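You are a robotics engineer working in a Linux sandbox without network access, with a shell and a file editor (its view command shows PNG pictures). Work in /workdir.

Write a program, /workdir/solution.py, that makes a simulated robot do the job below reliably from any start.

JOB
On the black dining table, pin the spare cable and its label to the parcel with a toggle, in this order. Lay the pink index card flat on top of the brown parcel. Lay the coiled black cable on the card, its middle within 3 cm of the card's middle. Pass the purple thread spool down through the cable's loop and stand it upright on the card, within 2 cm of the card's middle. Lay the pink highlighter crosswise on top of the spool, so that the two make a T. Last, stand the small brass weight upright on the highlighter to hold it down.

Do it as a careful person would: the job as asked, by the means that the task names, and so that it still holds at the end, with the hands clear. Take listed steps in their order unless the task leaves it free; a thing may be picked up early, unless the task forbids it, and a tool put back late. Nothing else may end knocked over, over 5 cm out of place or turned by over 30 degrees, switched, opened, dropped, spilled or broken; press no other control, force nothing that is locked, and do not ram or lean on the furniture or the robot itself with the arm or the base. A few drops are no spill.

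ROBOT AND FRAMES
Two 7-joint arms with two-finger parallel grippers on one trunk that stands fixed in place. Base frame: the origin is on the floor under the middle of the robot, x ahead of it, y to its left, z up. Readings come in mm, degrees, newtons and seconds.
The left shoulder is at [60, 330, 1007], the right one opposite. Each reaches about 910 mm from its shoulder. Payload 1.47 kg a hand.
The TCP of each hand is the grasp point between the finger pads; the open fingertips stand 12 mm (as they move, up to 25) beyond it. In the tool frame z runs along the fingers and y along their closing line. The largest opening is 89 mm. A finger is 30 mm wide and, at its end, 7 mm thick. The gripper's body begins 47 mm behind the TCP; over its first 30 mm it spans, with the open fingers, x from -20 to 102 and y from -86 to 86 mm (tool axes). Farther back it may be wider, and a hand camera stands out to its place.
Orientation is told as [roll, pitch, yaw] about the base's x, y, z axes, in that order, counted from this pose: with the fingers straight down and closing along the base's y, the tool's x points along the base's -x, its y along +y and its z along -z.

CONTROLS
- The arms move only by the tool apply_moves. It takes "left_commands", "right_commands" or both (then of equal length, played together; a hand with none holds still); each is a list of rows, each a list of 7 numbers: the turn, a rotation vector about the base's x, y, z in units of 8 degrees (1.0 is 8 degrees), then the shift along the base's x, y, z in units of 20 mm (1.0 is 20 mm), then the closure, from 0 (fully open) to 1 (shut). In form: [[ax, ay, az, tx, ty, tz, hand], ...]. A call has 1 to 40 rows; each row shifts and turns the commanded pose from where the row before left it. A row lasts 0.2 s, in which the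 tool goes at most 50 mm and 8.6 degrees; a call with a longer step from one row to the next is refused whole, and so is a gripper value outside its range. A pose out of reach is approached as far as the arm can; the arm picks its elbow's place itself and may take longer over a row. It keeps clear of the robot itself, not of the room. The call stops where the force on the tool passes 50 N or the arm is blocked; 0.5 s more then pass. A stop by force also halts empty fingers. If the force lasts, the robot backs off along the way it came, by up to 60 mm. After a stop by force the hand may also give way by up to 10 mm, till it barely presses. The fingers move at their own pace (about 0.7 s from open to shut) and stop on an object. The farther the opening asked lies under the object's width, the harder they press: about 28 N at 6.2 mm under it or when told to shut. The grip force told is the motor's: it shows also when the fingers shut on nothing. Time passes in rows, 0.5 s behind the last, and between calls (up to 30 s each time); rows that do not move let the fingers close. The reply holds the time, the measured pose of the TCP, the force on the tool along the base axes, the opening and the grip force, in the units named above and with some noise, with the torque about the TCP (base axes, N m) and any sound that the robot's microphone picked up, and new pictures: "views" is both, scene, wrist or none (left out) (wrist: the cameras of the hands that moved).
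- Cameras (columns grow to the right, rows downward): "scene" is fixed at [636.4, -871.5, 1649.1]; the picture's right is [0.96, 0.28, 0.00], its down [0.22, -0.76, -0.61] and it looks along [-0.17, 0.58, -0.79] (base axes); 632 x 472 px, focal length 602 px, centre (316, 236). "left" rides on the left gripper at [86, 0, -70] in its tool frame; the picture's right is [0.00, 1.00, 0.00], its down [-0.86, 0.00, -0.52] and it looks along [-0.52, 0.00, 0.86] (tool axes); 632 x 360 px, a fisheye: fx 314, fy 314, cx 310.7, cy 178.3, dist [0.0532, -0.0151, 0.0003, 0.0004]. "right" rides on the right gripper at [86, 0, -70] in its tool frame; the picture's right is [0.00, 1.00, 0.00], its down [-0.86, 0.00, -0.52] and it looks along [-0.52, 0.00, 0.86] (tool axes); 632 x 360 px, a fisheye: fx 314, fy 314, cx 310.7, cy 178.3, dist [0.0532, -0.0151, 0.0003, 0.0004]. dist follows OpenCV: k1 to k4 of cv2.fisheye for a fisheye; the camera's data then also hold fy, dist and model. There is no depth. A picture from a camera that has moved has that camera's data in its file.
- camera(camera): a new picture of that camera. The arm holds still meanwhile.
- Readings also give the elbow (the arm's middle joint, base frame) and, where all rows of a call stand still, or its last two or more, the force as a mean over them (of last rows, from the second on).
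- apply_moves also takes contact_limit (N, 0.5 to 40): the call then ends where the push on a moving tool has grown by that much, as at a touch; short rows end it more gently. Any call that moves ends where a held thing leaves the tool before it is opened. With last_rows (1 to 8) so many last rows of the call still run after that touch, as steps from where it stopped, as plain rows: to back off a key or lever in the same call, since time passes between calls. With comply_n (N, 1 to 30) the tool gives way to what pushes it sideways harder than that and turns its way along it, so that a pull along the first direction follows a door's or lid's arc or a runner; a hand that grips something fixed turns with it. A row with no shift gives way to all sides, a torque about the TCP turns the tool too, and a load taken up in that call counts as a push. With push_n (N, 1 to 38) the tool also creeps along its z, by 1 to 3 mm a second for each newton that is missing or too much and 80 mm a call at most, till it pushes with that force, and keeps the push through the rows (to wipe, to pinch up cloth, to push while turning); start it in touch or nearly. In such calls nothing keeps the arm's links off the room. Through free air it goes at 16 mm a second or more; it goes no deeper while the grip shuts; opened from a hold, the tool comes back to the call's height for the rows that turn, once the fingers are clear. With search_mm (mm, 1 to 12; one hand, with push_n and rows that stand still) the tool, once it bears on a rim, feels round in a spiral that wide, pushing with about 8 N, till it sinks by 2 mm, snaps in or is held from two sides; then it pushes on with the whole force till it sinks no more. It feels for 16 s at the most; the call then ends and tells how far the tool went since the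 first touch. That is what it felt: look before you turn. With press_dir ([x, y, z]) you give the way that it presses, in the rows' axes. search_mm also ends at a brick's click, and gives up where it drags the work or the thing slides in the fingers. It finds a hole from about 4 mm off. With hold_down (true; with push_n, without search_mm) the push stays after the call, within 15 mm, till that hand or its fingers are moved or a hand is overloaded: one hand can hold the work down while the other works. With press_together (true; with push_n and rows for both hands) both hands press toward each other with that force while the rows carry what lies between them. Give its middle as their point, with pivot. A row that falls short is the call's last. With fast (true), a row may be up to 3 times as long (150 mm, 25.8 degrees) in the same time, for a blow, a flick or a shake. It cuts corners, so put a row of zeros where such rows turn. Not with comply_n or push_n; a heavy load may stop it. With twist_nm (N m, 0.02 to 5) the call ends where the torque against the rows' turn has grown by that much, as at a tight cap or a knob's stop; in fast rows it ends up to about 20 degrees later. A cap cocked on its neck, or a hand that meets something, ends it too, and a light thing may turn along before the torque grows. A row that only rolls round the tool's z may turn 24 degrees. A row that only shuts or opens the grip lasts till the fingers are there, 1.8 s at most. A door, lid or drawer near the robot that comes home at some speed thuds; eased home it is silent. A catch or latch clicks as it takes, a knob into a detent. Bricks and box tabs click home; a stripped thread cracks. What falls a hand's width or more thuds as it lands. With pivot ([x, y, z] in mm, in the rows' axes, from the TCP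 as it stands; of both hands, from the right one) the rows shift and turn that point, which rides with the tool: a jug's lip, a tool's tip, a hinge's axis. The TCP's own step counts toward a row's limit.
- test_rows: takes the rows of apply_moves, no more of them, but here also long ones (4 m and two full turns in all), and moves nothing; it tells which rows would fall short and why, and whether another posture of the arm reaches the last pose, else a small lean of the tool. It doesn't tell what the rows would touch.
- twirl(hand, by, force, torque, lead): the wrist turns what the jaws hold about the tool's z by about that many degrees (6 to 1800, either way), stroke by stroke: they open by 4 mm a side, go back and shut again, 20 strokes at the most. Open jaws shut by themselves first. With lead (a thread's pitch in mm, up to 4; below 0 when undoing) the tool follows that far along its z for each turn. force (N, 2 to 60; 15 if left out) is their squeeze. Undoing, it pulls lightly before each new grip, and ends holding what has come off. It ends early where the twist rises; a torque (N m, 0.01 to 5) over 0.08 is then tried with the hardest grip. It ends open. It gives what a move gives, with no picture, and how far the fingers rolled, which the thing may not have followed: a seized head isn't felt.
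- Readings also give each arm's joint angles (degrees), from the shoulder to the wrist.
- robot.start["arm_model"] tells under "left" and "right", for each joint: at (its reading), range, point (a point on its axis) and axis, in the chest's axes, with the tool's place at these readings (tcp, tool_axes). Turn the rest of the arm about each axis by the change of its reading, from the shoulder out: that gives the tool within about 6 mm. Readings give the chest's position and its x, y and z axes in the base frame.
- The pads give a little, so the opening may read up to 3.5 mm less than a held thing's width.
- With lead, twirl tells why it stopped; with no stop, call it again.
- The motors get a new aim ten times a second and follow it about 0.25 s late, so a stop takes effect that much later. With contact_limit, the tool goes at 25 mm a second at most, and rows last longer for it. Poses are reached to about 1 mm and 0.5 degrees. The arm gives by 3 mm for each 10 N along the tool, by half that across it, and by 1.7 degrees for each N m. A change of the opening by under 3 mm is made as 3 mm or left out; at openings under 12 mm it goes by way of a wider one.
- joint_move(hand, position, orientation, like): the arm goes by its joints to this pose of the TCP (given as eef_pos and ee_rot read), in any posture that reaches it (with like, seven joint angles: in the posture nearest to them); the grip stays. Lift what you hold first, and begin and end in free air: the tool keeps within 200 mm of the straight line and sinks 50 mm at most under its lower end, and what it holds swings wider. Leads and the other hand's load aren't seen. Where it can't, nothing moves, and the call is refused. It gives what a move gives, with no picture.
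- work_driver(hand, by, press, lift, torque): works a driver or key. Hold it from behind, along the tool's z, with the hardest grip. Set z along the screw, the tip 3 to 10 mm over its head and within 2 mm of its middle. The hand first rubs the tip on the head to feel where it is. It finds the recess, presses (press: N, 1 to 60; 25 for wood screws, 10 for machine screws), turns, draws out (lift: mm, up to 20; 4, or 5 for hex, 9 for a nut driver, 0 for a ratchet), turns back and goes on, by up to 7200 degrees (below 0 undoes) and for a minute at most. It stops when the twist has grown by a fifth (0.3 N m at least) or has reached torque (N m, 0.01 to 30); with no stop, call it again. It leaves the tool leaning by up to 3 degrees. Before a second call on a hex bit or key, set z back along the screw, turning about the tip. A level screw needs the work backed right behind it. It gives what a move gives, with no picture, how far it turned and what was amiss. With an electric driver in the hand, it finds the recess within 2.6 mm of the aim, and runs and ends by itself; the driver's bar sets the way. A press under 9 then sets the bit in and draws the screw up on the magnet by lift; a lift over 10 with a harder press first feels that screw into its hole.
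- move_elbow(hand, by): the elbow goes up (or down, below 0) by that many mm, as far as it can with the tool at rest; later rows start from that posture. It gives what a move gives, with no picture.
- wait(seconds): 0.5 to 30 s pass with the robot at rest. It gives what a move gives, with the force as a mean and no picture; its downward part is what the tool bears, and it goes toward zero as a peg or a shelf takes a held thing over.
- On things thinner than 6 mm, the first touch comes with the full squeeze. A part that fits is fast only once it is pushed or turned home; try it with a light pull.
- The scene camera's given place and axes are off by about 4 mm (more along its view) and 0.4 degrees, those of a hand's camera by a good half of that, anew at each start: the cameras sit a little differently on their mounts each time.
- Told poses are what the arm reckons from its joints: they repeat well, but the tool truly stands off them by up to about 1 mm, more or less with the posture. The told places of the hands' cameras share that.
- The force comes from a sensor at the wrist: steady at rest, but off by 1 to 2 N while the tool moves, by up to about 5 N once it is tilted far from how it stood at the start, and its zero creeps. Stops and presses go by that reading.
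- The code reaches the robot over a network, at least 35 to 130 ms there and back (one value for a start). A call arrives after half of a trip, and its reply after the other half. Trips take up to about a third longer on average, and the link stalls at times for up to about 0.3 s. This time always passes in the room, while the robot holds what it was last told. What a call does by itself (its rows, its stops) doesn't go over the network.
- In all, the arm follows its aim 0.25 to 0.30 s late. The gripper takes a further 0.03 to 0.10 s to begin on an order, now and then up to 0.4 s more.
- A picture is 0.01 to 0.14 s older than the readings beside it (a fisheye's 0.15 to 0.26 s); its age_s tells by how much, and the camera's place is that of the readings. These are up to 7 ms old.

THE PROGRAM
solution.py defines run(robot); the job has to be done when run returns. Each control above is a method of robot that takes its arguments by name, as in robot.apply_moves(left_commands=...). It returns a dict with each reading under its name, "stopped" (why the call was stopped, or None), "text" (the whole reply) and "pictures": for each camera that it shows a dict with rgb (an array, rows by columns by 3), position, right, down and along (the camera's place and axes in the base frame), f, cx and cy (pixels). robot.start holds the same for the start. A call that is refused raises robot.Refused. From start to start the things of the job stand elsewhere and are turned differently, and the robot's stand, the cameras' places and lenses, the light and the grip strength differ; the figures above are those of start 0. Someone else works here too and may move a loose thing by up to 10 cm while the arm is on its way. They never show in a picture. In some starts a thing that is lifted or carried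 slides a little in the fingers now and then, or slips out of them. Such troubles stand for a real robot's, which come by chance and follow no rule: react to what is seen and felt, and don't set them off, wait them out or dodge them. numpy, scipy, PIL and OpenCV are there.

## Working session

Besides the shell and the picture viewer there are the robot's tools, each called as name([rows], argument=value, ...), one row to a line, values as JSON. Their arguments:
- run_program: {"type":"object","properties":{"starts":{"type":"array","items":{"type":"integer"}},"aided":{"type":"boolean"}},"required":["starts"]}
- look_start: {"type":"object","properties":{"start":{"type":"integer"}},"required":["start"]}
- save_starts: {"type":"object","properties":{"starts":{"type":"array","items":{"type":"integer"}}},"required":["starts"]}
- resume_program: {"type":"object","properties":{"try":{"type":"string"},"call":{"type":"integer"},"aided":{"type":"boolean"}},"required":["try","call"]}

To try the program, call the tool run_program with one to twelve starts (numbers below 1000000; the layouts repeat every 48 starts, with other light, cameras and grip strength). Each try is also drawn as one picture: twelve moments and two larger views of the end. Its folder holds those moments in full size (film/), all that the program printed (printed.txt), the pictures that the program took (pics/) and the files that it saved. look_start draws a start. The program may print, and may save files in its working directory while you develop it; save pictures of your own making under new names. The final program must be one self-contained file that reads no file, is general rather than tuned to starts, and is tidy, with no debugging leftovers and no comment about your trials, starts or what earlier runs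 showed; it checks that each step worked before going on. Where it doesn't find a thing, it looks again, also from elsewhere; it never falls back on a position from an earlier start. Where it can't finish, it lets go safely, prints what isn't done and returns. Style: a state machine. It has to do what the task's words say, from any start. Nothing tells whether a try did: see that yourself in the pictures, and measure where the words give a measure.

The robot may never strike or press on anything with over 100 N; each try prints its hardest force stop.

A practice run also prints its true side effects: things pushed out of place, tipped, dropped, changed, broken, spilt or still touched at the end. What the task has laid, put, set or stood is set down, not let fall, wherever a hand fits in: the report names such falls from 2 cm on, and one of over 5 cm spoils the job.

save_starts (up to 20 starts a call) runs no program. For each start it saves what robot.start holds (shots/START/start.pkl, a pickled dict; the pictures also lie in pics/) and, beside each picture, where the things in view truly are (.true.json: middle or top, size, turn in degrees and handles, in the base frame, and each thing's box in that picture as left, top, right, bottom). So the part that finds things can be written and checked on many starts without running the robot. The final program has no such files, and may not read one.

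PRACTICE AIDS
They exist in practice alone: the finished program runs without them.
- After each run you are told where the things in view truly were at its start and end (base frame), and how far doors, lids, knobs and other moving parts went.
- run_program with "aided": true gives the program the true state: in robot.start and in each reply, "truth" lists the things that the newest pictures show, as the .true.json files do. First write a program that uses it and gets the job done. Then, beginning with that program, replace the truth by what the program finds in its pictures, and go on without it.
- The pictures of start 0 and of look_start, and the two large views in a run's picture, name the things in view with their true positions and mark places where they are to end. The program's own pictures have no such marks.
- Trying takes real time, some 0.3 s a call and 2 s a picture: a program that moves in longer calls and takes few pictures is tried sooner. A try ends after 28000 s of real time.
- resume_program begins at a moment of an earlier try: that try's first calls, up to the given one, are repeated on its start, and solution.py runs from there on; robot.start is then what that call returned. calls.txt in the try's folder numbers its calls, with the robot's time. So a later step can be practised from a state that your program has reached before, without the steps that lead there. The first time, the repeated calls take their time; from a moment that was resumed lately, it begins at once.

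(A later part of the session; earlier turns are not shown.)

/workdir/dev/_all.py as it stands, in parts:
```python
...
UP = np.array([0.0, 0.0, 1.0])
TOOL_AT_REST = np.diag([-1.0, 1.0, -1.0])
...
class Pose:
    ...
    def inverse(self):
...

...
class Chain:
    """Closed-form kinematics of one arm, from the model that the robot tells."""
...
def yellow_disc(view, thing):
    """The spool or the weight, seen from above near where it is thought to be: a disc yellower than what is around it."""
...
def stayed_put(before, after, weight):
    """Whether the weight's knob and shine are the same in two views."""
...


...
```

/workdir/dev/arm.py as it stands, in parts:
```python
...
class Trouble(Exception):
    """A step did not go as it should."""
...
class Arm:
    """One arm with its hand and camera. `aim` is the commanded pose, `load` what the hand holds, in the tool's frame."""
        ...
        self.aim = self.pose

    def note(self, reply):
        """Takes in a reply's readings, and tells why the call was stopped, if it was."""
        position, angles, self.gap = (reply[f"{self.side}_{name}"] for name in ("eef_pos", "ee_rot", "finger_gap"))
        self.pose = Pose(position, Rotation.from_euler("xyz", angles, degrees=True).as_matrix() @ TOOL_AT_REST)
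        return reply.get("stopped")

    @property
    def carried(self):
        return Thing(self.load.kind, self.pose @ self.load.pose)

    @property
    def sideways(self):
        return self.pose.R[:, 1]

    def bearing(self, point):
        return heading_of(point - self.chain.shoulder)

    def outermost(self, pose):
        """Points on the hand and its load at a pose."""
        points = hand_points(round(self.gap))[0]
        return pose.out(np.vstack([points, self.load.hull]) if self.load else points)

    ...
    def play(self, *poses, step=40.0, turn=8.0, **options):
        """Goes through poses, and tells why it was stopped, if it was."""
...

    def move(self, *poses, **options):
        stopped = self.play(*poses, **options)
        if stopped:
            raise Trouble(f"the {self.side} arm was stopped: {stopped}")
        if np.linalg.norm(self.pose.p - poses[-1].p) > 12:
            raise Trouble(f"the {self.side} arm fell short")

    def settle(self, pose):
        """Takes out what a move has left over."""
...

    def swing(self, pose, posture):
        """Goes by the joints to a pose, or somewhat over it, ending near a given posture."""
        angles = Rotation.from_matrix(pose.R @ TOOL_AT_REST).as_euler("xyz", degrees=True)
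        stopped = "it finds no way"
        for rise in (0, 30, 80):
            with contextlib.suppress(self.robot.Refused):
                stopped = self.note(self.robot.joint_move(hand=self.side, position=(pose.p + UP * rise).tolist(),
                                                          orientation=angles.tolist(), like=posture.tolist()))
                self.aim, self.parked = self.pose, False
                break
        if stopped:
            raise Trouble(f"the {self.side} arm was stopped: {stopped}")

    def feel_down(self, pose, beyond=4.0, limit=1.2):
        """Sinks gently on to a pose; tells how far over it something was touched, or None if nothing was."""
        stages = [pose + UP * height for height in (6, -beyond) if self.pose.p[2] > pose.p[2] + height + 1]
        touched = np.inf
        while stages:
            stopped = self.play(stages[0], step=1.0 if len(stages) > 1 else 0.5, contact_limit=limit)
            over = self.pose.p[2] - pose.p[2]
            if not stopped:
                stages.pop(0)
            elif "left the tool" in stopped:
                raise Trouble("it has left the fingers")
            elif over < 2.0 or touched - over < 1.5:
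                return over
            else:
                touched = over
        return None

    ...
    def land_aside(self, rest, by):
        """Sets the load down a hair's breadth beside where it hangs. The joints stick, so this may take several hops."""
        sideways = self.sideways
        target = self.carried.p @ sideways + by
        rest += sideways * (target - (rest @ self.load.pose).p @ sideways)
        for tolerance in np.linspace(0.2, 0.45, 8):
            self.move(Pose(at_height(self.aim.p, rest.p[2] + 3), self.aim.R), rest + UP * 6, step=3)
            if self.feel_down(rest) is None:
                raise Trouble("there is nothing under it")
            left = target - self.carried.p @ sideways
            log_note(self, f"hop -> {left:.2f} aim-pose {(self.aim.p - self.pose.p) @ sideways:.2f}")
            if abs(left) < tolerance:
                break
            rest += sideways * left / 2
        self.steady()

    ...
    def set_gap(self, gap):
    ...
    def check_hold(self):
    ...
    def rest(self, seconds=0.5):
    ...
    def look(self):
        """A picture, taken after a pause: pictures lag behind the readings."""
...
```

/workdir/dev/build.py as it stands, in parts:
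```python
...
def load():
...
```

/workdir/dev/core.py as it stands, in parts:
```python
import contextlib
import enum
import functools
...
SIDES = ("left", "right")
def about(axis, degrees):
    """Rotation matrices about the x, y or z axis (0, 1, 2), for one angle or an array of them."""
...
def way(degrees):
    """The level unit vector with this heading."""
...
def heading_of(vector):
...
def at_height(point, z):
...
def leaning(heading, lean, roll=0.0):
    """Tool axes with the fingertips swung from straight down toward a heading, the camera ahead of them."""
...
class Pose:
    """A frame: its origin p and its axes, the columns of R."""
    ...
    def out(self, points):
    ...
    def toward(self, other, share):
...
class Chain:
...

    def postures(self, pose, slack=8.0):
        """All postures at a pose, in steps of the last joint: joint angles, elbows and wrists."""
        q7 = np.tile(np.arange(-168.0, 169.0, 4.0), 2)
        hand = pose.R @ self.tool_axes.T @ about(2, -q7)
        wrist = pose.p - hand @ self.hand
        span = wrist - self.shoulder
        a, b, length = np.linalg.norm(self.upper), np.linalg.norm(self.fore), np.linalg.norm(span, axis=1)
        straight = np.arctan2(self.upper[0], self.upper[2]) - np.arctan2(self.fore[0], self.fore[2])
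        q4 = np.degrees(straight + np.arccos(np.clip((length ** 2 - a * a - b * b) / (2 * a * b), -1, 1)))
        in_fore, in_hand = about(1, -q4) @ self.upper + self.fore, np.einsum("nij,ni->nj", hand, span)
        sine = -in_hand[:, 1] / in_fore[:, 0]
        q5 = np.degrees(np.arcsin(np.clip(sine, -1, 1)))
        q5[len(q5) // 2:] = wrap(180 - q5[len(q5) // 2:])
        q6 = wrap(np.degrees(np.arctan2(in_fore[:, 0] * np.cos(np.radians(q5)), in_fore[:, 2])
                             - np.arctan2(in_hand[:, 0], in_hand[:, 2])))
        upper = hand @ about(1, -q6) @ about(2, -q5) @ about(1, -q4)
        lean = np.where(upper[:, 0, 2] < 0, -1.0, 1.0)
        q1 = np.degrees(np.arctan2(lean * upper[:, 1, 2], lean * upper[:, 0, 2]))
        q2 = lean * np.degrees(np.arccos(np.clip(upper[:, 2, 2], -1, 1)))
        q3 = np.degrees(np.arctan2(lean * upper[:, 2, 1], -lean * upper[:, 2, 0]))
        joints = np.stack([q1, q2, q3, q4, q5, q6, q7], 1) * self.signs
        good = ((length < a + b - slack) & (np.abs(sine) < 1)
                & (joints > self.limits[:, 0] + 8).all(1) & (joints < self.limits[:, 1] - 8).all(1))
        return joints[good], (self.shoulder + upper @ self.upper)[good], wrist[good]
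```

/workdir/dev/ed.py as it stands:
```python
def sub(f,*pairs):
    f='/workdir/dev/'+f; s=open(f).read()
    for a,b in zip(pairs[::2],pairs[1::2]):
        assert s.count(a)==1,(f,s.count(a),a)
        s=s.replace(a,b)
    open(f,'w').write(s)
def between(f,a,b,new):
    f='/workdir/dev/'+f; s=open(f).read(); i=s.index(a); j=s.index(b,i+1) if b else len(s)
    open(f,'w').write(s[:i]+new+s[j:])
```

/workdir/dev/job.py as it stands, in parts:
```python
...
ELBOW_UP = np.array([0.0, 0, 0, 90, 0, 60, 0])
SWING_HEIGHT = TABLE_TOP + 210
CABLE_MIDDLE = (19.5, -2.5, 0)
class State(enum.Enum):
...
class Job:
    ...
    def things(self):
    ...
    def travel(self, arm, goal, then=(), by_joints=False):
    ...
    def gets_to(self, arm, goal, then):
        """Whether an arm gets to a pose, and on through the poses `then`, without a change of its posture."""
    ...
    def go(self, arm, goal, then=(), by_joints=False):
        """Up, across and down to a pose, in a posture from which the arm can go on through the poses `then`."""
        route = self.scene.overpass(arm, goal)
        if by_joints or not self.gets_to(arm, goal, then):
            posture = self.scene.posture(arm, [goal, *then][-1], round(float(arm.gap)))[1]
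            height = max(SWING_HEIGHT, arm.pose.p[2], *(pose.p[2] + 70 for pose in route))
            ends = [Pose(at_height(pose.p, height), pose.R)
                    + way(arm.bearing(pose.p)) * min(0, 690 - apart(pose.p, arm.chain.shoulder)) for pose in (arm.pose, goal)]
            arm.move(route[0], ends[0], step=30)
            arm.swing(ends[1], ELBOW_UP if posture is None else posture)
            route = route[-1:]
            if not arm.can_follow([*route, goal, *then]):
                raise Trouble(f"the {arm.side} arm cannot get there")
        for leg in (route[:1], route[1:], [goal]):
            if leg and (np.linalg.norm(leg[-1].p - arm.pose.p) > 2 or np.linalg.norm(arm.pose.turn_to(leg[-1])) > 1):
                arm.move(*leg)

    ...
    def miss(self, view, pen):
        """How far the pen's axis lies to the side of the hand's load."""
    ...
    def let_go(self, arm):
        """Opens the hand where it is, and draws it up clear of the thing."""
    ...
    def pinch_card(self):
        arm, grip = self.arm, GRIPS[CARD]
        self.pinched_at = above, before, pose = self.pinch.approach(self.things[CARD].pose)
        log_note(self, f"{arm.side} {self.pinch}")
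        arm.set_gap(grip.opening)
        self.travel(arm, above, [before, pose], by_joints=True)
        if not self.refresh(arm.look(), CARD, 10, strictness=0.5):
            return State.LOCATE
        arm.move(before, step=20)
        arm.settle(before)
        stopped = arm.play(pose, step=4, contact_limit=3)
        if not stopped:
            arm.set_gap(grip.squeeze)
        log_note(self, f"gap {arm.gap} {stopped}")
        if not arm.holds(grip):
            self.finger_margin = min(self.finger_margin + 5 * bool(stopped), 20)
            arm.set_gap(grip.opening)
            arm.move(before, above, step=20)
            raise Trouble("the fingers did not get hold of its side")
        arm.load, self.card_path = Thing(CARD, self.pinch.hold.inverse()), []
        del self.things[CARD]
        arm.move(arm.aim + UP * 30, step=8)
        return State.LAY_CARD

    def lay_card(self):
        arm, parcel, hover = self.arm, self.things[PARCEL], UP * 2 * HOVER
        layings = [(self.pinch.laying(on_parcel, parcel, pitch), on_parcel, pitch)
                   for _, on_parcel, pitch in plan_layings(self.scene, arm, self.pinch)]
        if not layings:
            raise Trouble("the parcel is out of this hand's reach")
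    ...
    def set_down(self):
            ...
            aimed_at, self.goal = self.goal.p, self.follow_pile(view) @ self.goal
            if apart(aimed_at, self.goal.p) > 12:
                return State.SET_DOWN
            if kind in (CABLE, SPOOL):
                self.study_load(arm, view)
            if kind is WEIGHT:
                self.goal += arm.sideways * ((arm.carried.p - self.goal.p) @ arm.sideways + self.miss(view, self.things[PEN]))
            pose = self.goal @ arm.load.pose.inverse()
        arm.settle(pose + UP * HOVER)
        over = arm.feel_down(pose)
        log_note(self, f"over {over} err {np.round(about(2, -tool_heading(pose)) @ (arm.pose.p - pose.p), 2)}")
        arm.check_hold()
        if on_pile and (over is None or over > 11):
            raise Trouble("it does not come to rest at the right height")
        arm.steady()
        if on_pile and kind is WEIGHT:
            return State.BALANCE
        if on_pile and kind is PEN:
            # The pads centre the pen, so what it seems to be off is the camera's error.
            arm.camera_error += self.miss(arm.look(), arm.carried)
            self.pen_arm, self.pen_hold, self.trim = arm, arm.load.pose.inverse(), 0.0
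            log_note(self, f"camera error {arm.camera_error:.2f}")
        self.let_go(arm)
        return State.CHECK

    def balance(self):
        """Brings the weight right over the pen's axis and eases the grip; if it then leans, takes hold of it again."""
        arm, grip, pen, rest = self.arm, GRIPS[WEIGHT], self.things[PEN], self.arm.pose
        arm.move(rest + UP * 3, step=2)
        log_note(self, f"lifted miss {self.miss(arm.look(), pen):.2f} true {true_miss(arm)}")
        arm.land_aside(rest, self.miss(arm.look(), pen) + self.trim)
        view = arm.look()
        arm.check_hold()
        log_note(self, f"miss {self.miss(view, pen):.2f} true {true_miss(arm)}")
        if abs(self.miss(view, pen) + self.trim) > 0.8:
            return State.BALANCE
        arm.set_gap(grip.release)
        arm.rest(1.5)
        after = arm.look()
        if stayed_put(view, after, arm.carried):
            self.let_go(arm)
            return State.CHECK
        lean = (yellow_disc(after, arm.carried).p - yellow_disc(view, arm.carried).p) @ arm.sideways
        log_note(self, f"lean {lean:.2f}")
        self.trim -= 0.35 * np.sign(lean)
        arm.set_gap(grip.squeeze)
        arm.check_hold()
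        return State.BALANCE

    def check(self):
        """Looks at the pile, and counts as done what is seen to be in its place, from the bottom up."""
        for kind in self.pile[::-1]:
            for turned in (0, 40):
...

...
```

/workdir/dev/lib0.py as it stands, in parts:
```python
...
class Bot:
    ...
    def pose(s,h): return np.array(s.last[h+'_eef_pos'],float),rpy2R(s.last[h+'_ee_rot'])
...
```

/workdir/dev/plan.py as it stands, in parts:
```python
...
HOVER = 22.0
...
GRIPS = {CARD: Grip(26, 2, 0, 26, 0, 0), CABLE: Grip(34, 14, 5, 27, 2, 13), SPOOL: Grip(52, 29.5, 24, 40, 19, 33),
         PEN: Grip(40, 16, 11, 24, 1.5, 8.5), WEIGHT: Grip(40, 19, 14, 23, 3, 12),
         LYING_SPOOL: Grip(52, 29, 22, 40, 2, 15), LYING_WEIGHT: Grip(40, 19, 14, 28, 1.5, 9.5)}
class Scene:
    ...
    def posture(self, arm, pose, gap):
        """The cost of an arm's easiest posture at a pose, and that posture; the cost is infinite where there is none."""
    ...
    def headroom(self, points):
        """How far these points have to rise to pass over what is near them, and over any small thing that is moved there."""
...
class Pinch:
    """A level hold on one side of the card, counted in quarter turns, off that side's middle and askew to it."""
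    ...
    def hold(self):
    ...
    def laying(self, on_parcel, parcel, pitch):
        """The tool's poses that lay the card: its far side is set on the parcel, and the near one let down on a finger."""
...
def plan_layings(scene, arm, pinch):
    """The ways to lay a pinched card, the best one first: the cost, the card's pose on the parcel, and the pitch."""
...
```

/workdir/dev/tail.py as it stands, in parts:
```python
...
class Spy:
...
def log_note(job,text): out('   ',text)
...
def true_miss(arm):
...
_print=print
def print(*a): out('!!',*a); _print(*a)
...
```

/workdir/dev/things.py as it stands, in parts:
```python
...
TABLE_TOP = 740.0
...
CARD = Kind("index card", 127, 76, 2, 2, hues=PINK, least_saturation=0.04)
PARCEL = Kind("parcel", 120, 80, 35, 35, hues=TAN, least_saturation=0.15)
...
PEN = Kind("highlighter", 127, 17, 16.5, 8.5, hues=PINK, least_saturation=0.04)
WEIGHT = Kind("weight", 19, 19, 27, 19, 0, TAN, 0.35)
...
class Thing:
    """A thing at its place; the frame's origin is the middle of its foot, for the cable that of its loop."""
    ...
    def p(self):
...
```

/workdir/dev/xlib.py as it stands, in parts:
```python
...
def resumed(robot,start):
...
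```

```bash
cd /workdir/dev; grep -nE "swing|Pinch|^[A-Z]|test:" ../runs/026_start21/log.txt | sed -n 8,34p | cut -c1-200; sed -n 60,100p ../runs/026_start22/calls.txt | tr '\n' ';' | cut -c1-600; grep -n "short$" -B12 ../runs/026_start22/log.txt | head -18 | cut -c1-200; cat > x3.py <<'EOF'
def run(robot):
    job=resumed(robot,22); arm=job.arms[1]; arm.closure=1; robot=job.robot
    _print(robot.start['right_eef_pos'],robot.start['right_ee_rot'],robot.start['right_joint angles'])
    pinch=Pinch(side=0, offset=0.0, roll=-90, skew=8); arm.load=Thing(CARD,pinch.hold.inverse()); del job.things[CARD]
    parcel=job.things[PARCEL]
    _,on,pitch=plan_layings(job.scene,arm,pinch)[0]; path=pinch.laying(on,parcel,pitch); goal=path[0]+UP*44
    _print(np.round(goal.p),np.round(Rotation.from_matrix(goal.R @ TOOL_AT_REST).as_euler("xyz", degrees=True)),job.scene.posture(arm,path[-1],2))
    old=robot.r.joint_move
    def jm(**k):
        _print(k)
        try: return old(**k)
        except robot.Refused as e: _print('REFUSED',e); raise
    robot.joint_move=jm
    try: job.travel(arm,goal,path)
    except Trouble as e: _print(e)
EOF
python3 build.py tail xlib x3
```

```text
32:RECOVER index card  t=94 call 55
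33:CHECK index card  t=98 call 57
35:LOCATE index card  t=98 call 57
38:SLIDE_CARD index card  t=102 call 62
43:LOCATE index card  t=122 call 74
47:PINCH_CARD index card  t=133 call 81
48:    right Pinch(side=1, offset=43.5, roll=-90, skew=0)
49:      swing to [-46.3, -17.1, -9.1, 140.4, 64.8, 119.6, 140.9]
53:LAY_CARD index card  t=156 call 94
60:CHECK index card  t=181 call 106
61:      test: right hand would fall short: row 3, 4, 5, 6, 7, 8 (row 3: joint 7 at its end (1 is at the shoulder); short by 5.0 mm and 11.0 degrees; another posture of the arm reaches the last pose)
62:      swing to [23.9, 14.3, 1.6, 110.3, -1.3, 30.3, 1.2]
66:LOCATE index card  t=189 call 113
69:GRASP cable  t=193 call 117
74:SET_DOWN cable  t=212 call 130
81:CHECK cable  t=228 call 142
87:LOCATE cable  t=230 call 146
91:GRASP spool  t=234 call 150
95:SET_DOWN spool  t=246 call 160
103:RECOVER spool  t=265 call 174
104:CHECK spool  t=270 call 177
111:LOCATE spool  t=273 call 182
114:GRASP highlighter  t=277 call 186
118:SET_DOWN highlighter  t=295 call 199
126:CHECK highlighter  t=314 call 214
134:LOCATE highlighter  t=317 call 218
138:GRASP weight  t=320 call 222
60 111.7 s apply_moves;61 114.3 s apply_moves;62 115.6 s apply_moves;63 117.0 s apply_moves;64 117.1 s test_rows;65 117.2 s test_rows;66 117.2 s test_rows;67 117.3 s test_rows;68 117.4 s test_rows;69 117.5 s test_rows;70 117.6 s test_rows;71 117.8 s test_rows;72 120.0 s apply_moves;73 121.8 s wait;74 123.4 s wait;75 123.5 s test_rows;76 123.6 s test_rows;77 123.7 s test_rows;78 123.8 s test_rows;79 123.8 s test_rows;80 124.0 s test_rows;81 124.2 s test_rows;82 124.2 s test_rows;83 125.7 s apply_moves;84 127.5 s wait;85 129.1 s wait;86 129.2 s test_rows;87 129.3 s test_rows;88 129.3 s test_rows
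87-      test: right hand would fall short: row 8, 9, 10, 11, 12, 13 (row 8: joint 3 at its end (1 is at the shoulder); short by 52.0 mm and 3.0 degrees; another posture of the arm reaches the last po
88-!! index card: the right arm was stopped: it finds no way
89-RECOVER index card  t=142 call 131
90-LAY_CARD index card  t=146 call 133
91-      test: right hand would fall short: row 8, 9, 10, 11, 12, 13 (row 8: joint 3 at its end (1 is at the shoulder); short by 52.0 mm and 3.0 degrees; another posture of the arm reaches the last po
92-      test: right hand would fall short: row 8, 9, 12 (row 8: joint 3 at its end (1 is at the shoulder); short by 13.0 mm and 1.0 degrees; another posture of the arm reaches the last pose)
93-      test: right hand would fall short: row 8, 9, 10, 11, 12, 13 (row 8: the arm is stretched; short by 53.0 mm and 3.0 degrees; another posture of the arm reaches the last pose)
94-      test: right hand would fall short: row 8, 9 (row 8: joint 3, 7 at its end (1 is at the shoulder); short by 23.0 mm and 1.0 degrees; another posture of the arm reaches the last pose)
95-      test: right hand would fall short: row 8 (row 8: joint 7 at its end (1 is at the shoulder); short by 7.0 mm and 1.0 degrees; another posture of the arm reaches the last pose)
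96-      test: right hand would fall short: row 7, 8, 9, 10, 11, 12, 13 (row 7: joint 7 at its end (1 is at the shoulder); short by 22.0 mm and 2.0 degrees; another posture of the arm reaches the last
97-      test: right hand would fall short: row 7, 8, 9, 10, 11, 12, 13, 14 (row 7: the arm is stretched; short by 6.0 mm and 1.0 degrees; another posture of the arm reaches the last pose)
98-      test: right hand would fall short: row 8, 9, 10, 11, 12, 13 (row 8: joint 3 at its end (1 is at the shoulder); short by 52.0 mm and 3.0 degrees; another posture of the arm reaches the last po
99:!! index card: the right arm fell short
100-RECOVER index card  t=147 call 142
101-LAY_CARD index card  t=151 call 144
102-      test: right hand would fall short: row 8, 9, 10, 11, 12, 13 (row 8: joint 3 at its end (1 is at the shoulder); short by 52.0 mm and 3.0 degrees; another posture of the arm reaches the last p
103-      test: right hand would fall short: row 8, 9, 12 (row 8: joint 3 at its end (1 is at the shoulder); short by 13.0 mm and 1.0 degrees; another posture of the arm reaches the last pose)
104-      test: right hand would fall short: row 8, 9, 10, 11, 12, 13 (row 8: the arm is stretched; short by 54.0 mm and 3.0 degrees; another posture of the arm reaches the last pose)
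1735 lines
```

resume_program(try="runs/026_start22", call=63, aided=true)

```text
start 22: the program ran to its end; ended at 120 s after 6 calls; force stops 0; side effects: card is still touched; picture: runs/028_start22/film.png
truly, at the start (base frame, mm): index card middle [498.0, -242.0, 741.0], turned 176.0 degrees; small parcel middle [817.0, 65.0, 757.0], turned -178.0 degrees; coiled cable middle [806.0, 318.0, 747.0], turned -90.0 degrees; thread spool middle [570.0, -46.0, 760.0], turned 52.0 degrees; highlighter middle [658.0, -98.0, 748.0], turned 61.0 degrees; brass weight middle [783.0, -176.0, 753.0], turned 55.0 degrees
truly, at the end (base frame, mm): index card middle [468.0, -380.0, 988.0], turned -160.0 degrees; small parcel middle [817.0, 65.0, 757.0], turned -178.0 degrees; coiled cable middle [806.0, 318.0, 747.0], turned -90.0 degrees; thread spool middle [570.0, -46.0, 760.0], turned 52.0 degrees; highlighter middle [658.0, -98.0, 748.0], turned 61.0 degrees; brass weight middle [783.0, -176.0, 753.0], turned 55.0 degrees
[399.2, -408.5, 770.4] [89.8, 0.0, -62.4] [-53.5, 40.4, -3.9, 150.6, 95.4, 93.4, 79.4]
[765.  60. 916.] [ 45.   6. -82.] (np.float64(30.20337577083792), array([ 50.54256487,  55.86205923, -25.74377137,  85.96830417,
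        -3.87085846,  -0.3901798 , -48.        ]))
{'hand': 'right', 'position': [663.9019132915926, 3.770099204158683, 986.4892738699798], 'orientation': [45.28016032233423, 5.647632570320608, -82.32472948671335], 'like': [50.54256487475143, 55.86205922951321, -25.74377137349182, 85.96830416654055, -3.870858464521065, -0.3901797975048851, -48.0]}
REFUSED it found no way there; nothing moved
{'hand': 'right', 'position': [663.9019132915926, 3.770099204158683, 1016.4892738699798], 'orientation': [45.28016032233423, 5.647632570320608, -82.32472948671335], 'like': [50.54256487475143, 55.86205922951321, -25.74377137349182, 85.96830416654055, -3.870858464521065, -0.3901797975048851, -48.0]}
REFUSED it found no way there; nothing moved
{'hand': 'right', 'position': [663.9019132915926, 3.770099204158683, 1066.4892738699798], 'orientation': [45.28016032233423, 5.647632570320608, -82.32472948671335], 'like': [50.54256487475143, 55.86205922951321, -25.74377137349182, 85.96830416654055, -3.870858464521065, -0.3901797975048851, -48.0]}
REFUSED it found no way there; nothing moved
the right arm was stopped: it finds no way
```

```bash
cd /workdir/dev; cat > /tmp/e.py <<'EOF'
import sys; sys.path.insert(0,'/workdir/dev')
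from ed import *
sub('arm.py','''        position, angles, self.gap = (reply[f"{self.side}_{name}"] for name in ("eef_pos", "ee_rot", "finger_gap"))
''','''        position, angles, self.gap, self.joints = (reply[f"{self.side}_{name}"]
                                                   for name in ("eef_pos", "ee_rot", "finger_gap", "joint angles"))
''','''    def bearing(self, point):
''','''    @property
    def contorted(self):
        return abs(self.joints[2]) > 50 or abs(self.joints[4]) > 60

    def bearing(self, point):
''','''    def outermost(self, pose):
''','''    def lofted(self, pose, height):
        """A pose at this height over another, drawn toward the shoulder as far as it takes to be within easy reach."""
        poses = [Pose(at_height(pose.p, height) - back * way(self.bearing(pose.p)), pose.R) for back in range(0, 300, 30)]
        return next((pose for pose in poses if len(self.chain.postures(pose, slack=30)[0])), poses[0])

    def outermost(self, pose):
''','''    def move(self, *poses, **options):''','''    def move(self, *poses, leeway=12.0, **options):''',
'''poses[-1].p) > 12:''','''poses[-1].p) > leeway:''')
between('arm.py','    def swing(','    def feel_down','''    def swing(self, pose, posture, splits=3):
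        """Goes by the joints to a pose, ending near a given posture; where no way is found, it goes by halves."""
        angles = Rotation.from_matrix(pose.R @ TOOL_AT_REST).as_euler("xyz", degrees=True)
        try:
            stopped = self.note(self.robot.joint_move(hand=self.side, position=pose.p.tolist(),
                                                      orientation=angles.tolist(), like=posture.tolist()))
        except self.robot.Refused:
            log_note(self, f"refused {splits}")
            if not splits:
                raise
            self.swing(self.pose.toward(pose, 0.5) + UP * 20, (self.joints + posture) / 2, splits - 1)
            return self.swing(pose, posture, splits - 1)
        self.aim, self.parked = self.pose, False
        if stopped:
            raise Trouble(f"the {self.side} arm was stopped: {stopped}")

''')
between('job.py','        if by_joints or not self.gets_to(arm, goal, then):','            route = route[-1:]','''        if by_joints or arm.contorted and not arm.load or not self.gets_to(arm, goal, then):
            posture = self.scene.posture(arm, [goal, *then][-1], round(float(arm.gap)))[1]
            height = max([TABLE_TOP + PARCEL.height, *(thing.top for thing in self.things.values())]) + SWING_ROOM
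            arm.move(route[0], arm.lofted(arm.pose, max(height, arm.pose.p[2])), step=30, leeway=70)
            arm.swing(arm.lofted(goal, max(height, goal.p[2])), ELBOW_UP if posture is None else posture)
''')
sub('job.py','SWING_HEIGHT = TABLE_TOP + 210','SWING_ROOM = 175.0')
sub('core.py','import contextlib\n','')
EOF
python3 /tmp/e.py; grep -n "contextlib\|SWING_H" core.py things.py sight.py arm.py plan.py job.py; python3 build.py tail xlib x3
```

```text
1745 lines
```

resume_program(try="runs/026_start22", call=63, aided=true)

```text
start 22: the program crashed; ended at 122 s after 9 calls; force stops 0; side effects: card is still touched; picture: runs/029_start22/film.png
truly, at the start (base frame, mm): index card middle [498.0, -242.0, 741.0], turned 176.0 degrees; small parcel middle [817.0, 65.0, 757.0], turned -178.0 degrees; coiled cable middle [806.0, 318.0, 747.0], turned -90.0 degrees; thread spool middle [570.0, -46.0, 760.0], turned 52.0 degrees; highlighter middle [658.0, -98.0, 748.0], turned 61.0 degrees; brass weight middle [783.0, -176.0, 753.0], turned 55.0 degrees
truly, at the end (base frame, mm): index card middle [606.0, -212.0, 980.0], turned -166.0 degrees; small parcel middle [817.0, 65.0, 757.0], turned -178.0 degrees; coiled cable middle [806.0, 318.0, 747.0], turned -90.0 degrees; thread spool middle [570.0, -46.0, 760.0], turned 52.0 degrees; highlighter middle [658.0, -98.0, 748.0], turned 61.0 degrees; brass weight middle [783.0, -176.0, 753.0], turned 55.0 degrees
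olist(), like=posture.tolist()))
                                              ^^^^^^^^^^^^^^^^^^^^^^^^^^^^^^^^^^^^^^^^^^^^^^^^^^^
  File "solution.py", line 1741, in jm
    try: return old(**k)
                ~~~^^^^^
    return self._answer()
           ~~~~~~~~~~~~^^
Refused: it found no way there; nothing moved

During handling of the above exception, another exception occurred:

Traceback (most recent call last):
  File "solution.py", line 1744, in run
    try: job.travel(arm,goal,path)
         ~~~~~~~~~~^^^^^^^^^^^^^^^
  File "solution.py", line 1160, in travel
    self.go(arm, goal, then, by_joints)
    ~~~~~~~^^^^^^^^^^^^^^^^^^^^^^^^^^^^
  File "solution.py", line 1173, in go
    arm.swing(arm.lofted(goal, max(height, goal.p[2])), ELBOW_UP if posture is None else posture)
    ~~~~~~~~~^^^^^^^^^^^^^^^^^^^^^^^^^^^^^^^^^^^^^^^^^^^^^^^^^^^^^^^^^^^^^^^^^^^^^^^^^^^^^^^^^^^^
  File "solution.py", line 611, in swing
    self.swing(self.pose.toward(pose, 0.5) + UP * 20, (self.joints + posture) / 2, splits - 1)
    ~~~~~~~~~~^^^^^^^^^^^^^^^^^^^^^^^^^^^^^^^^^^^^^^^^^^^^^^^^^^^^^^^^^^^^^^^^^^^^^^^^^^^^^^^^
  File "solution.py", line 612, in swing
    return self.swing(pose, posture, splits - 1)
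           ~~~~~~~~~~^^^^^^^^^^^^^^^^^^^^^^^^^^^
  File "solution.py", line 612, in swing
    return self.swing(pose, posture, splits - 1)
           ~~~~~~~~~~^^^^^^^^^^^^^^^^^^^^^^^^^^^
  File "solution.py", line 605, in swing
    stopped = self.note(self.robot.joint_move(hand=self.side, position=pose.p.tolist(),
                        ~~~~~~~~~~~~~~~~~~~~~^^^^^^^^^^^^^^^^^^^^^^^^^^^^^^^^^^^^^^^^^^
  File "solution.py", line 1741, in jm
    try: return old(**k)
                ~~~^^^^^
Refused: it found no way there; nothing moved
```

```bash
cd /workdir; cut -c1-250 runs/029_start22/log.txt
```

```text
      pic 1 scene
      T index card [469.0, -380.0, 772.0] yaw -160.0 tilt 2 [768.0, 775.0]
      test: right hand would fall short: row 8, 9, 10, 11, 12, 13 (row 8: the arm is stretched; short by 49.0 mm and 3.0 degrees; another posture of the arm reaches the last pose)
      T index card [469.0, -380.0, 957.0] yaw -160.0 tilt 2 [953.0, 960.0]
    refused 3
    refused 2
    refused 1
    refused 0
```

```bash
cd /workdir; grep -E "^\{|^\[" runs/029_start22/printed.txt | python3 -c "
import sys,re
for l in sys.stdin: print(re.sub(r'(\d+\.\d)\d+',r'\1',l).strip()[:220])"; cat runs/029_start22/calls.txt | tail -9; grep swing runs/029_start22/log.txt
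```

```text
[399.2, -408.5, 770.4] [89.8, 0.0, -62.4] [-53.5, 40.4, -3.9, 150.6, 95.4, 93.4, 79.4]
[765.  60. 916.] [ 45.   6. -82.] (np.float64(30.2), array([ 50.5,  55.8, -25.7,  85.9,
{'hand': 'right', 'position': [765.0, 59.6, 955.0], 'orientation': [45.2, 5.6, -82.3], 'like': [50.5, 55.8, -25.7, 85.9, -3.8, -0.3, -48.0]}
{'hand': 'right', 'position': [582.1, -174.1, 975.0], 'orientation': [67.8, 4.7, -71.7], 'like': [-0.5, 21.1, -15.6, 127.4, 45.1, 43.0, 33.2]}
{'hand': 'right', 'position': [490.6, -291.0, 985.0], 'orientation': [78.9, 2.8, -66.7], 'like': [-26.1, 3.7, -10.5, 148.1, 69.6, 64.7, 73.8]}
{'hand': 'right', 'position': [582.1, -174.1, 975.0], 'orientation': [67.8, 4.7, -71.7], 'like': [-0.5, 21.1, -15.6, 127.4, 45.1, 43.0, 33.2]}
{'hand': 'right', 'position': [536.2, -232.4, 1000.1], 'orientation': [73.5, 3.9, -69.1], 'like': [-6.0, -3.0, -4.7, 145.6, 90.2, 44.2, 78.9]}
{'hand': 'right', 'position': [582.1, -174.1, 975.0], 'orientation': [67.8, 4.7, -71.7], 'like': [-0.5, 21.1, -15.6, 127.4, 45.1, 43.0, 33.2]}
60 111.7 s apply_moves
61 114.3 s apply_moves
62 115.6 s apply_moves
63 117.0 s apply_moves
64 117.0 s camera
65 117.2 s test_rows
66 119.2 s apply_moves
67 121.0 s joint_move
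68 122.4 s joint_move
```

```bash
cd /workdir/dev; cat > /tmp/t.py <<'EOF'
import sys,pickle; sys.path.insert(0,'/workdir/dev')
import build; A=build.load(); globals().update(vars(A))
st=pickle.load(open('/workdir/shots/22/start.pkl','rb'))
ch=Chain(st['arm_model']['right'],st['chest position']); print(ch.limits.tolist(), ch.length)
for p,o in (([536.2,-232.4,1000.1],[73.5,3.9,-69.1]),([582.1,-174.1,975.0],[67.8,4.7,-71.7]),([765,59.6,955],[45.2,5.6,-82.3])):
    pose=Pose(p,Rotation.from_euler('xyz',o,degrees=True).as_matrix()@TOOL_AT_REST)
    j,e,w=ch.postures(pose); print(p,len(j)); 
    for a,b in list(zip(j,e))[::max(1,len(j)//12)]: print('   ',np.round(a),np.round(b))
EOF
python3 /tmp/t.py; cat > x3.py <<'EOF'
def run(robot):
    def jm(p,o,like=None):
        try:
            r=robot.joint_move(hand='right',position=p,orientation=o,**({'like':like} if like else {})); _print('ok',p,like,r['right_joint angles']); return True
        except robot.Refused as e: _print('no',p,like,e)
    _print(robot.start['right_joint angles'])
    home=robot.start['right_eef_pos'],robot.start['right_ee_rot'],robot.start['right_joint angles']
    for p,o in (([582.1,-174.1,975.0],[67.8,4.7,-71.7]),([765,59.6,955],[45.2,5.6,-82.3])):
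        for like in (None,[0,0,0,90,0,60,0],[50,56,-26,86,-4,0,-48],[30,30,0,90,90,40,90],[30,30,0,90,90,-40,-130]):
            if jm(p,o,like): jm(*home)
EOF
python3 build.py tail xlib x3
```

```text
[[-175.0, 175.0], [-116.0, 118.0], [-175.0, 175.0], [-3.0, 181.0], [-175.0, 175.0], [-95.0, 178.0], [-175.0, 175.0]] 648.8432310334504
[536.2, -232.4, 1000.1] 82
    [ -77.   66.  103.  160.   28.  -57. -164.] [ 168. -574. 1139.]
    [ -83.   47.   99.  162.   14.  -51. -140.] [ 138. -530. 1213.]
    [ -86.   30.   95.  163.   -3.  -49. -116.] [ 122. -469. 1263.]
    [-86.  12.  88. 162. -20. -53. -92.] [ 117. -392. 1293.]
    [ 74.   8. -78. 159. -32. -61. -68.] [ 124. -293. 1295.]
    [ 78.  33. -89. 156. -38. -74. -44.] [ 145. -183. 1251.]
    [-61. 108. 115. 154.  38. -81. 152.] [ 240. -556.  935.]
    [ -73. -104.   81.  161.  156.   81. -156.] [ 26. -41. 944.]
    [  83.  -83.  -83.  151. -145.   35.  -16.] [  75. -624. 1048.]
    [  81.  -64.  -79.  148. -154.   25.    8.] [  69. -594. 1144.]
    [  77.  -50.  -74.  146. -165.   20.   32.] [  62. -551. 1207.]
    [ 34. -20. -25. 148. 157.  23. 104.] [  27. -379. 1299.]
    [-17. -21.  27. 150. 147.  31. 128.] [   9. -289. 1297.]
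    [-51. -39.  60. 154. 142.  45. 152.] [  -7. -174. 1252.]
[582.1, -174.1, 975.0] 90
    [ -55.   63.   95.  145.   35.  -63. -164.] [ 251. -514. 1143.]
    [ -57.   39.   86.  149.   25.  -52. -136.] [ 207. -458. 1232.]
    [ -49.   20.   70.  151.    8.  -47. -108.] [ 173. -386. 1277.]
    [ 18.   8.  -5. 151. -11. -47. -80.] [ 151. -306. 1289.]
    [ 76.  23. -72. 148. -27. -53. -52.] [ 140. -216. 1270.]
    [ 82.  48. -87. 145. -36. -65. -24.] [ 143. -120. 1201.]
    [ 79.  78. -98. 141. -35. -81.   4.] [ 163.  -59. 1075.]
    [ -72.  -87.   83.  146.  146.   62. -160.] [  19.  -36. 1029.]
    [ -77.   92.   96.  144. -144.   53.  -20.] [ 175. -605. 1003.]
    [ -79.   60.   95.  140. -146.   35.    8.] [ 158. -568. 1157.]
    [ -81.   37.   95.  137. -155.   24.   36.] [ 139. -494. 1243.]
    [-44.  -8.  61. 135. 163.  21. 116.] [  82. -287. 1301.]
    [-64. -26.  80. 138. 150.  28. 144.] [  53. -200. 1275.]
[765, 59.6, 955] 26
    [ 68.  66. -65.  69.  65.  33. -92.] [ 208.  -92. 1106.]
    [ 62.  57. -49.  71.  44.  25. -84.] [ 219. -115. 1138.]
    [ 57.  52. -39.  73.  28.  21. -76.] [ 228. -133. 1153.]
    [ 52.  49. -31.  74.  15.  19. -68.] [ 237. -149. 1163.]
    [ 47.  47. -24.  74.   2.  18. -60.] [ 246. -164. 1170.]
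    [ 41.  46. -16.  74. -11.  19. -52.] [ 255. -180. 1175.]
    [ 34.  45.  -7.  73. -24.  20. -44.] [ 265. -197. 1177.]
    [ 26.  45.   5.  72. -39.  23. -36.] [ 278. -217. 1176.]
    [ 15.  48.  23.  70. -58.  30. -28.] [ 296. -245. 1168.]
    [  68.   98. -114.   69.  115.   64.  -92.] [214. -76. 985.]
    [   3.  108.  132.   73. -156.   86.  -44.] [ 346. -275.  947.]
    [  -3.   98.  116.   72. -141.   80.  -36.] [ 355. -300.  987.]
    [  -7.   84.   96.   70. -122.   69.  -28.] [ 355. -314. 1044.]
1740 lines
```

resume_program(try="runs/029_start22", call=66)

```text
start 22: the program ran to its end; ended at 130 s after 12 calls; force stops 0; side effects: card is still touched; picture: runs/030_start22/film.png
truly, at the start (base frame, mm): index card middle [498.0, -242.0, 741.0], turned 176.0 degrees; small parcel middle [817.0, 65.0, 757.0], turned -178.0 degrees; coiled cable middle [806.0, 318.0, 747.0], turned -90.0 degrees; thread spool middle [570.0, -46.0, 760.0], turned 52.0 degrees; highlighter middle [658.0, -98.0, 748.0], turned 61.0 degrees; brass weight middle [783.0, -176.0, 753.0], turned 55.0 degrees
truly, at the end (base frame, mm): index card middle [470.0, -380.0, 957.0], turned -161.0 degrees; small parcel middle [817.0, 65.0, 757.0], turned -178.0 degrees; coiled cable middle [806.0, 318.0, 747.0], turned -90.0 degrees; thread spool middle [570.0, -46.0, 760.0], turned 52.0 degrees; highlighter middle [658.0, -98.0, 748.0], turned 61.0 degrees; brass weight middle [783.0, -176.0, 753.0], turned 55.0 degrees
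[-51.7, -13.6, -5.5, 168.9, 94.2, 86.5, 114.4]
ok [582.1, -174.1, 975.0] None [-65.7, -34.9, 81.8, 139.2, 146.9, 32.2, 154.9]
ok [399.2, -408.1, 955.3] [-51.7, -13.6, -5.5, 168.9, 94.2, 86.5, 114.4] [-52.4, -13.2, -5.0, 168.7, 93.9, 86.9, 114.4]
no [582.1, -174.1, 975.0] [0, 0, 0, 90, 0, 60, 0] it found no way there; nothing moved
no [582.1, -174.1, 975.0] [50, 56, -26, 86, -4, 0, -48] it found no way there; nothing moved
ok [582.1, -174.1, 975.0] [30, 30, 0, 90, 90, 40, 90] [-26.3, -4.9, 43.0, 134.6, 165.7, 19.5, 110.4]
ok [399.2, -408.1, 955.3] [-51.7, -13.6, -5.5, 168.9, 94.2, 86.5, 114.4] [-51.8, -13.4, -5.4, 168.8, 94.1, 86.7, 114.3]
no [582.1, -174.1, 975.0] [30, 30, 0, 90, 90, -40, -130] it found no way there; nothing moved
no [765, 59.6, 955] None it found no way there; nothing moved
no [765, 59.6, 955] [0, 0, 0, 90, 0, 60, 0] it found no way there; nothing moved
no [765, 59.6, 955] [50, 56, -26, 86, -4, 0, -48] it found no way there; nothing moved
no [765, 59.6, 955] [30, 30, 0, 90, 90, 40, 90] it found no way there; nothing moved
no [765, 59.6, 955] [30, 30, 0, 90, 90, -40, -130] it found no way there; nothing moved
```

```bash
cd /workdir/dev; cat > /tmp/e.py <<'EOF'
import sys; sys.path.insert(0,'/workdir/dev')
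from ed import *
sub('core.py','''    def postures(self, pose, slack=8.0):''','''    def tool_at(self, joints):
        q1, q2, q3, q4, q5, q6, q7 = joints * self.signs
        upper = Pose(self.shoulder, about(2, q1) @ about(1, q2) @ about(2, q3))
        hand = upper @ Pose(self.upper, about(1, q4)) @ Pose(self.fore, about(2, q5) @ about(1, q6))
        return hand @ Pose(self.hand, about(2, q7) @ self.tool_axes)

    def postures(self, pose, slack=8.0):''')
sub('arm.py','''            self.swing(self.pose.toward(pose, 0.5) + UP * 20, (self.joints + posture) / 2, splits - 1)
''','''            halfway = (self.joints + posture) / 2
            self.swing(self.lofted(self.chain.tool_at(halfway), max(self.pose.p[2], pose.p[2]) + 20), halfway, splits - 1)
''','splits=3','splits=2')
sub('job.py','''        arm.move(arm.aim + UP * 30, step=8)
        return State.LAY_CARD
''','''        arm.move(arm.aim + UP * 30, step=8)
        # Carried level, the card would take the wrist round the wrong way for laying it.
        tipped = Pose(arm.aim.p, leaning(heading_of(pose.R[:, 2]), 50, self.pinch.roll))
        tipped += UP * self.scene.headroom(arm.outermost(tipped))
        if self.gets_to(arm, tipped, []):
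            self.go(arm, tipped)
        return State.LAY_CARD
''')
between('job.py','        arm.settle(pose + UP * HOVER)\n        over = arm.feel_down(pose)','        log_note(self, f"over {over} err','''        arm.settle(pose + UP * HOVER)
        if on_pile and kind is WEIGHT:
            arm.feel_down(pose + UP * 3, beyond=0)
            return State.BALANCE
        over = arm.feel_down(pose)
''')
sub('job.py','''        if on_pile and kind is WEIGHT:
            return State.BALANCE
        if on_pile and kind is PEN:''','''        if on_pile and kind is PEN:''')
between('job.py','        arm, grip, pen, rest =','    def check(self)','''        arm, grip, pen = self.arm, GRIPS[WEIGHT], self.things[PEN]
        arm.move(arm.aim + UP * 2.5, step=2)
        log_note(self, f"lifted miss {self.miss(arm.look(), pen):.2f} true {true_miss(arm)}")
        arm.land_aside(self.goal @ arm.load.pose.inverse(), self.miss(arm.look(), pen) + self.trim)
        view = arm.look()
        arm.check_hold()
        log_note(self, f"miss {self.miss(view, pen):.2f} true {true_miss(arm)}")
        if abs(self.miss(view, pen) + self.trim) > 0.8:
            return State.BALANCE
        arm.set_gap(grip.release)
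        arm.rest(1.5)
        after = arm.look()
        lean = (yellow_disc(after, arm.carried).p - yellow_disc(view, arm.carried).p) @ arm.sideways
        log_note(self, f"lean {lean:.2f}")
        if stayed_put(view, after, arm.carried):
            self.let_go(arm)
            return State.CHECK
        self.trim -= 0.35 * np.sign(lean)
        arm.set_gap(grip.squeeze)
        arm.check_hold()
        return State.BALANCE

''')
sub('arm.py','''            self.move(Pose(at_height(self.aim.p, rest.p[2] + 3), self.aim.R), rest + UP * 6, step=3)
''','''            self.move(self.aim + UP * 3, Pose(at_height(rest.p, self.aim.p[2] + 6), rest.R), step=3)
''')
EOF
python3 /tmp/e.py; cat > /tmp/t.py <<'EOF'
import sys,pickle; sys.path.insert(0,'/workdir/dev')
import build; A=build.load(); globals().update(vars(A))
st=pickle.load(open('/workdir/shots/22/start.pkl','rb'))
for s in SIDES:
    ch=Chain(st['arm_model'][s],st['chest position']); t=ch.tool_at(np.array(st[s+'_joint angles'])); print(t.p,st[s+'_eef_pos'],np.round(t.R,2).tolist())
EOF
python3 /tmp/t.py; cat > x3.py <<'EOF'
def run(robot):
    job=resumed(robot,22); arm=job.arms[1]; arm.closure=1; robot=job.robot
    pinch=Pinch(side=0, offset=0.0, roll=-90, skew=8); arm.load=Thing(CARD,pinch.hold.inverse()); del job.things[CARD]
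    parcel=job.things[PARCEL]; start=arm.pose; j0=np.array(arm.joints)
    _,on,pitch=plan_layings(job.scene,arm,pinch)[0]; path=pinch.laying(on,parcel,pitch); goal=path[0]+UP*44
    job.travel(arm,goal,path); out('there',arm.joints)
    arm.swing(start+UP*200,j0); arm.move(start); out('back',arm.joints)
    tipped = Pose(arm.aim.p, leaning(heading_of(start.R[:, 2]), 50, pinch.roll))
    tipped += UP * job.scene.headroom(arm.outermost(tipped))
    job.go(arm,tipped); out('tipped',arm.joints,arm.pose.p)
    job.travel(arm,goal,path); out('there',arm.joints)
EOF
python3 build.py tail xlib x3
```

```text
[439.0024664  145.80781751 991.26695627] [439.6, 146.1, 991.8] [[-1.0, 0.0, -0.0], [0.0, 1.0, 0.0], [0.0, 0.0, -1.0]]
[ 397.17731071 -238.05798496 1046.74654811] [396.9, -237.8, 1046.3] [[-1.0, 0.0, 0.0], [0.0, 1.0, -0.0], [-0.0, -0.0, -1.0]]
1754 lines
```

resume_program(try="runs/026_start22", call=63)

```text
start 22: the program ran to its end; ended at 153 s after 26 calls; force stops 0; side effects: card tipped; card is still touched; picture: runs/031_start22/film.png
truly, at the start (base frame, mm): index card middle [498.0, -242.0, 741.0], turned 176.0 degrees; small parcel middle [817.0, 65.0, 757.0], turned -178.0 degrees; coiled cable middle [806.0, 318.0, 747.0], turned -90.0 degrees; thread spool middle [570.0, -46.0, 760.0], turned 52.0 degrees; highlighter middle [658.0, -98.0, 748.0], turned 61.0 degrees; brass weight middle [783.0, -176.0, 753.0], turned 55.0 degrees
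truly, at the end (base frame, mm): index card middle [821.0, 61.0, 860.0], turned 179.0 degrees; small parcel middle [817.0, 65.0, 757.0], turned -178.0 degrees; coiled cable middle [806.0, 318.0, 747.0], turned -90.0 degrees; thread spool middle [570.0, -46.0, 760.0], turned 52.0 degrees; highlighter middle [658.0, -98.0, 748.0], turned 61.0 degrees; brass weight middle [783.0, -176.0, 753.0], turned 55.0 degrees; marker pen middle [901.0, 140.0, 749.0], turned -90.0 degrees; reading lamp head middle [1102.0, -169.0, 1065.0], turned to 0.0 degrees (shut -50.0, open 0.0)
truly, parts that move: reading lamp head turns from -50 (shut) to 0 (open) degrees: 0 at the start, 0 to 0 on the way, 0 at the end; reading lamp switch slides from 0 (shut) to 4 (open) mm: -0 at the start, -0 to -0 on the way, -0 at the end
```

```bash
cd /workdir; cut -c1-250 runs/031_start22/log.txt
```

```text
      pic 1 scene
      test: right hand would fall short: row 8, 9, 10, 11, 12, 13 (row 8: the arm is stretched; short by 49.0 mm and 3.0 degrees; another posture of the arm reaches the last pose)
    refused 2
      swing to [-19.2, -1.0, 0.4, 118.7, 25.6, 67.1, 55.4]
      swing to [42.6, 46.2, -18.1, 74.0, -7.8, 18.0, -53.7]
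there [42.8, 49.5, -18.8, 75.3, -8.5, 13.9, -51.8]
    refused 2
      swing to [2.9, 7.6, -23.7, 106.0, 26.1, 91.0, 38.4]
      swing to [-51.4, -17.9, -5.8, 169.4, 94.0, 85.6, 118.4]
back [-51.0, 40.3, -5.9, 150.6, 95.9, 94.7, 79.4]
tipped [-38.4, -25.3, 8.0, 166.9, 85.0, 44.0, 142.7] [ 398.8 -408.4  879.3]
      test: right hand would fall short: row 8, 9, 10, 11, 12, 13 (row 8: the arm is stretched; short by 61.0 mm and 2.0 degrees; another posture of the arm reaches the last pose)
    refused 2
      swing to [-2.3, 2.2, -3.2, 121.8, 23.6, 33.8, 66.1]
    refused 1
      swing to [16.2, 20.8, -6.1, 98.0, -1.3, 29.9, 16.2]
      swing to [42.6, 46.3, -18.2, 73.9, -7.5, 17.9, -54.2]
there [42.7, 49.6, -18.6, 75.3, -8.0, 14.0, -52.3]
```

```bash
cd /workdir; grep -B6 -A3 "left the tool" runs/02[0-6]_start*/log.txt | grep -vE "pic |test:" | cut -c6-190 | head -90
```

```text
020_start1/log.txt-    seen weight r14 m0.64 [669. -56. 740.] 0 err [-0.9 -0.2] 0.0
020_start1/log.txt-SLIDE_CARD index card  t=63 call 32
020_start1/log.txt-    seen index card r10 m0.44 [ 652. -187.  740.] -38 err [1.5 2.2] -0.2
020_start1/log.txt-    slide from [ 651. -188.  740.] -38 to [ 671. -389.  740.] -38 over -0.6 lean 8 h 4 right
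020_start1/log.txt-      T index card [670.0, -366.0, 741.0] yaw -36.0 tilt 0 [740.0, 742.0]
020_start1/log.txt:      stop: stopped in row 3 (right hand): the held thing left the tool; the commanded pose is now the measured one
020_start1/log.txt:!! index card: the right arm was stopped: stopped in row 3 (right hand): the held thing left the tool; the commanded pose is now the measured one
020_start1/log.txt-RECOVER index card  t=95 call 47
020_start1/log.txt-CHECK index card  t=98 call 49
020_start1/log.txt-    done 0 card-parcel 564

020_start1/log.txt-GRASP cable  t=240 call 167
020_start1/log.txt-    seen cable r10 m0.53 [822.  30. 740.] -90 err [-1.2  0.2] -0.1
020_start1/log.txt-      T coiled cable [821.0, 8.0, 747.0] yaw -89.0 tilt 0 [740.0, 754.0]
020_start1/log.txt-    gap 11.5 err [-0.3 -0.4  0.5] lean 42 heading -15 left to [591. 192. 777.]
020_start1/log.txt-SET_DOWN cable  t=260 call 179
020_start1/log.txt:      stop: stopped in row 6 (left hand): the held thing left the tool; the commanded pose is now the measured one
020_start1/log.txt:!! cable: the left arm was stopped: stopped in row 6 (left hand): the held thing left the tool; the commanded pose is now the measured one
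020_start1/log.txt-RECOVER cable  t=263 call 182
020_start1/log.txt-CHECK cable  t=268 call 185

023_start0/log.txt-    seen weight r14 m0.83 [ 683. -383.  740.] 0 err [ 2.9 -0.3] 0.0
023_start0/log.txt-GRASP weight  t=318 call 225
023_start0/log.txt-    seen weight r10 m0.83 [ 682. -384.  740.] 0 err [ 2.4 -0.6] 0.0
023_start0/log.txt-    gap 19.2 err [-0.  -0.1  0.2] lean 31 heading 0 right to [783. -28. 834.]
023_start0/log.txt:      stop: stopped in row 3 (right hand): the held thing left the tool; the commanded pose is now the measured one
023_start0/log.txt:!! weight: the right arm was stopped: stopped in row 3 (right hand): the held thing left the tool; the commanded pose is now the measured one
023_start0/log.txt-RECOVER weight  t=330 call 235
023_start0/log.txt-CHECK weight  t=335 call 238

023_start9/log.txt-    rim 1 2.0 0.37
023_start9/log.txt-SLIDE_CARD index card  t=144 call 93
023_start9/log.txt-    seen index card r10 m0.65 [ 524. -374.  740.] -89 err [-0.1  1.6] -0.3
023_start9/log.txt-    slide from [ 523. -374.  740.] -89 to [ 523. -384.  740.] -89 over -0.2 lean 8 h -6 right
023_start9/log.txt-      T index card [525.0, -381.0, 741.0] yaw 91.0 tilt 0 [740.0, 742.0]
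023_start9/log.txt:      stop: stopped in row 3 (right hand): the held thing left the tool; the commanded pose is now the measured one
023_start9/log.txt:!! index card: the slide was stopped: stopped in row 3 (right hand): the held thing left the tool; the commanded pose is now the measured one
023_start9/log.txt-RECOVER index card  t=161 call 104
023_start9/log.txt-CHECK index card  t=164 call 106
023_start9/log.txt-    done 0 card-parcel 386
```

```bash
cd /workdir/dev; cat > /tmp/e.py <<'EOF'
import sys; sys.path.insert(0,'/workdir/dev')
from ed import *
between('job.py','        # Carried level, the card','        return State.LAY_CARD','')
EOF
python3 /tmp/e.py; cat > x3.py <<'EOF'
def run(robot):
    robot=Spy(robot); arm=Arm(robot,'right'); arm.closure=1-40/89; base=arm.pose+UP*-7; opt=dict(push_n=8.0, press_dir=[0,0,-1])
    n=Counter(); fs={}
    for i in range(180):
        v='ABC'[i//2%3]; a,b=(base,base+[-25,0,0]) if i%2==0 else (base+[-25,0,0],base)
        arm.move(a+UP*4,step=8); over=arm.feel_down(a,limit=2); s0=None
        if v=='A':
            s0=arm.play(*[arm.aim]*5,**opt); z=arm.pose.p[2]
            s=arm.play(Pose(at_height(b.p,arm.aim.p[2]),b.R),step=6,**opt)
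        if v=='B':
            s=arm.play(*[arm.aim]*4,Pose(at_height(b.p,arm.aim.p[2]),b.R),step=6,**opt)
        if v=='C':
            s0=arm.play(*[arm.aim]*5,hold_down=True,**opt)
            s=arm.play(Pose(at_height(b.p,arm.aim.p[2]),b.R),step=6,**opt)
        r=robot.wait(seconds=.5); fs.setdefault(v,[]).append(r['right_ft_force'][2])
        if s or s0: out(i,v,over,s0,s); n[v]+=1
        arm.play(arm.aim+UP*10,step=10)
    out(n,{k:np.round(np.percentile(f,[0,50,100]),1) for k,f in fs.items()})
EOF
python3 build.py tail xlib x3
```

```text
1756 lines
```

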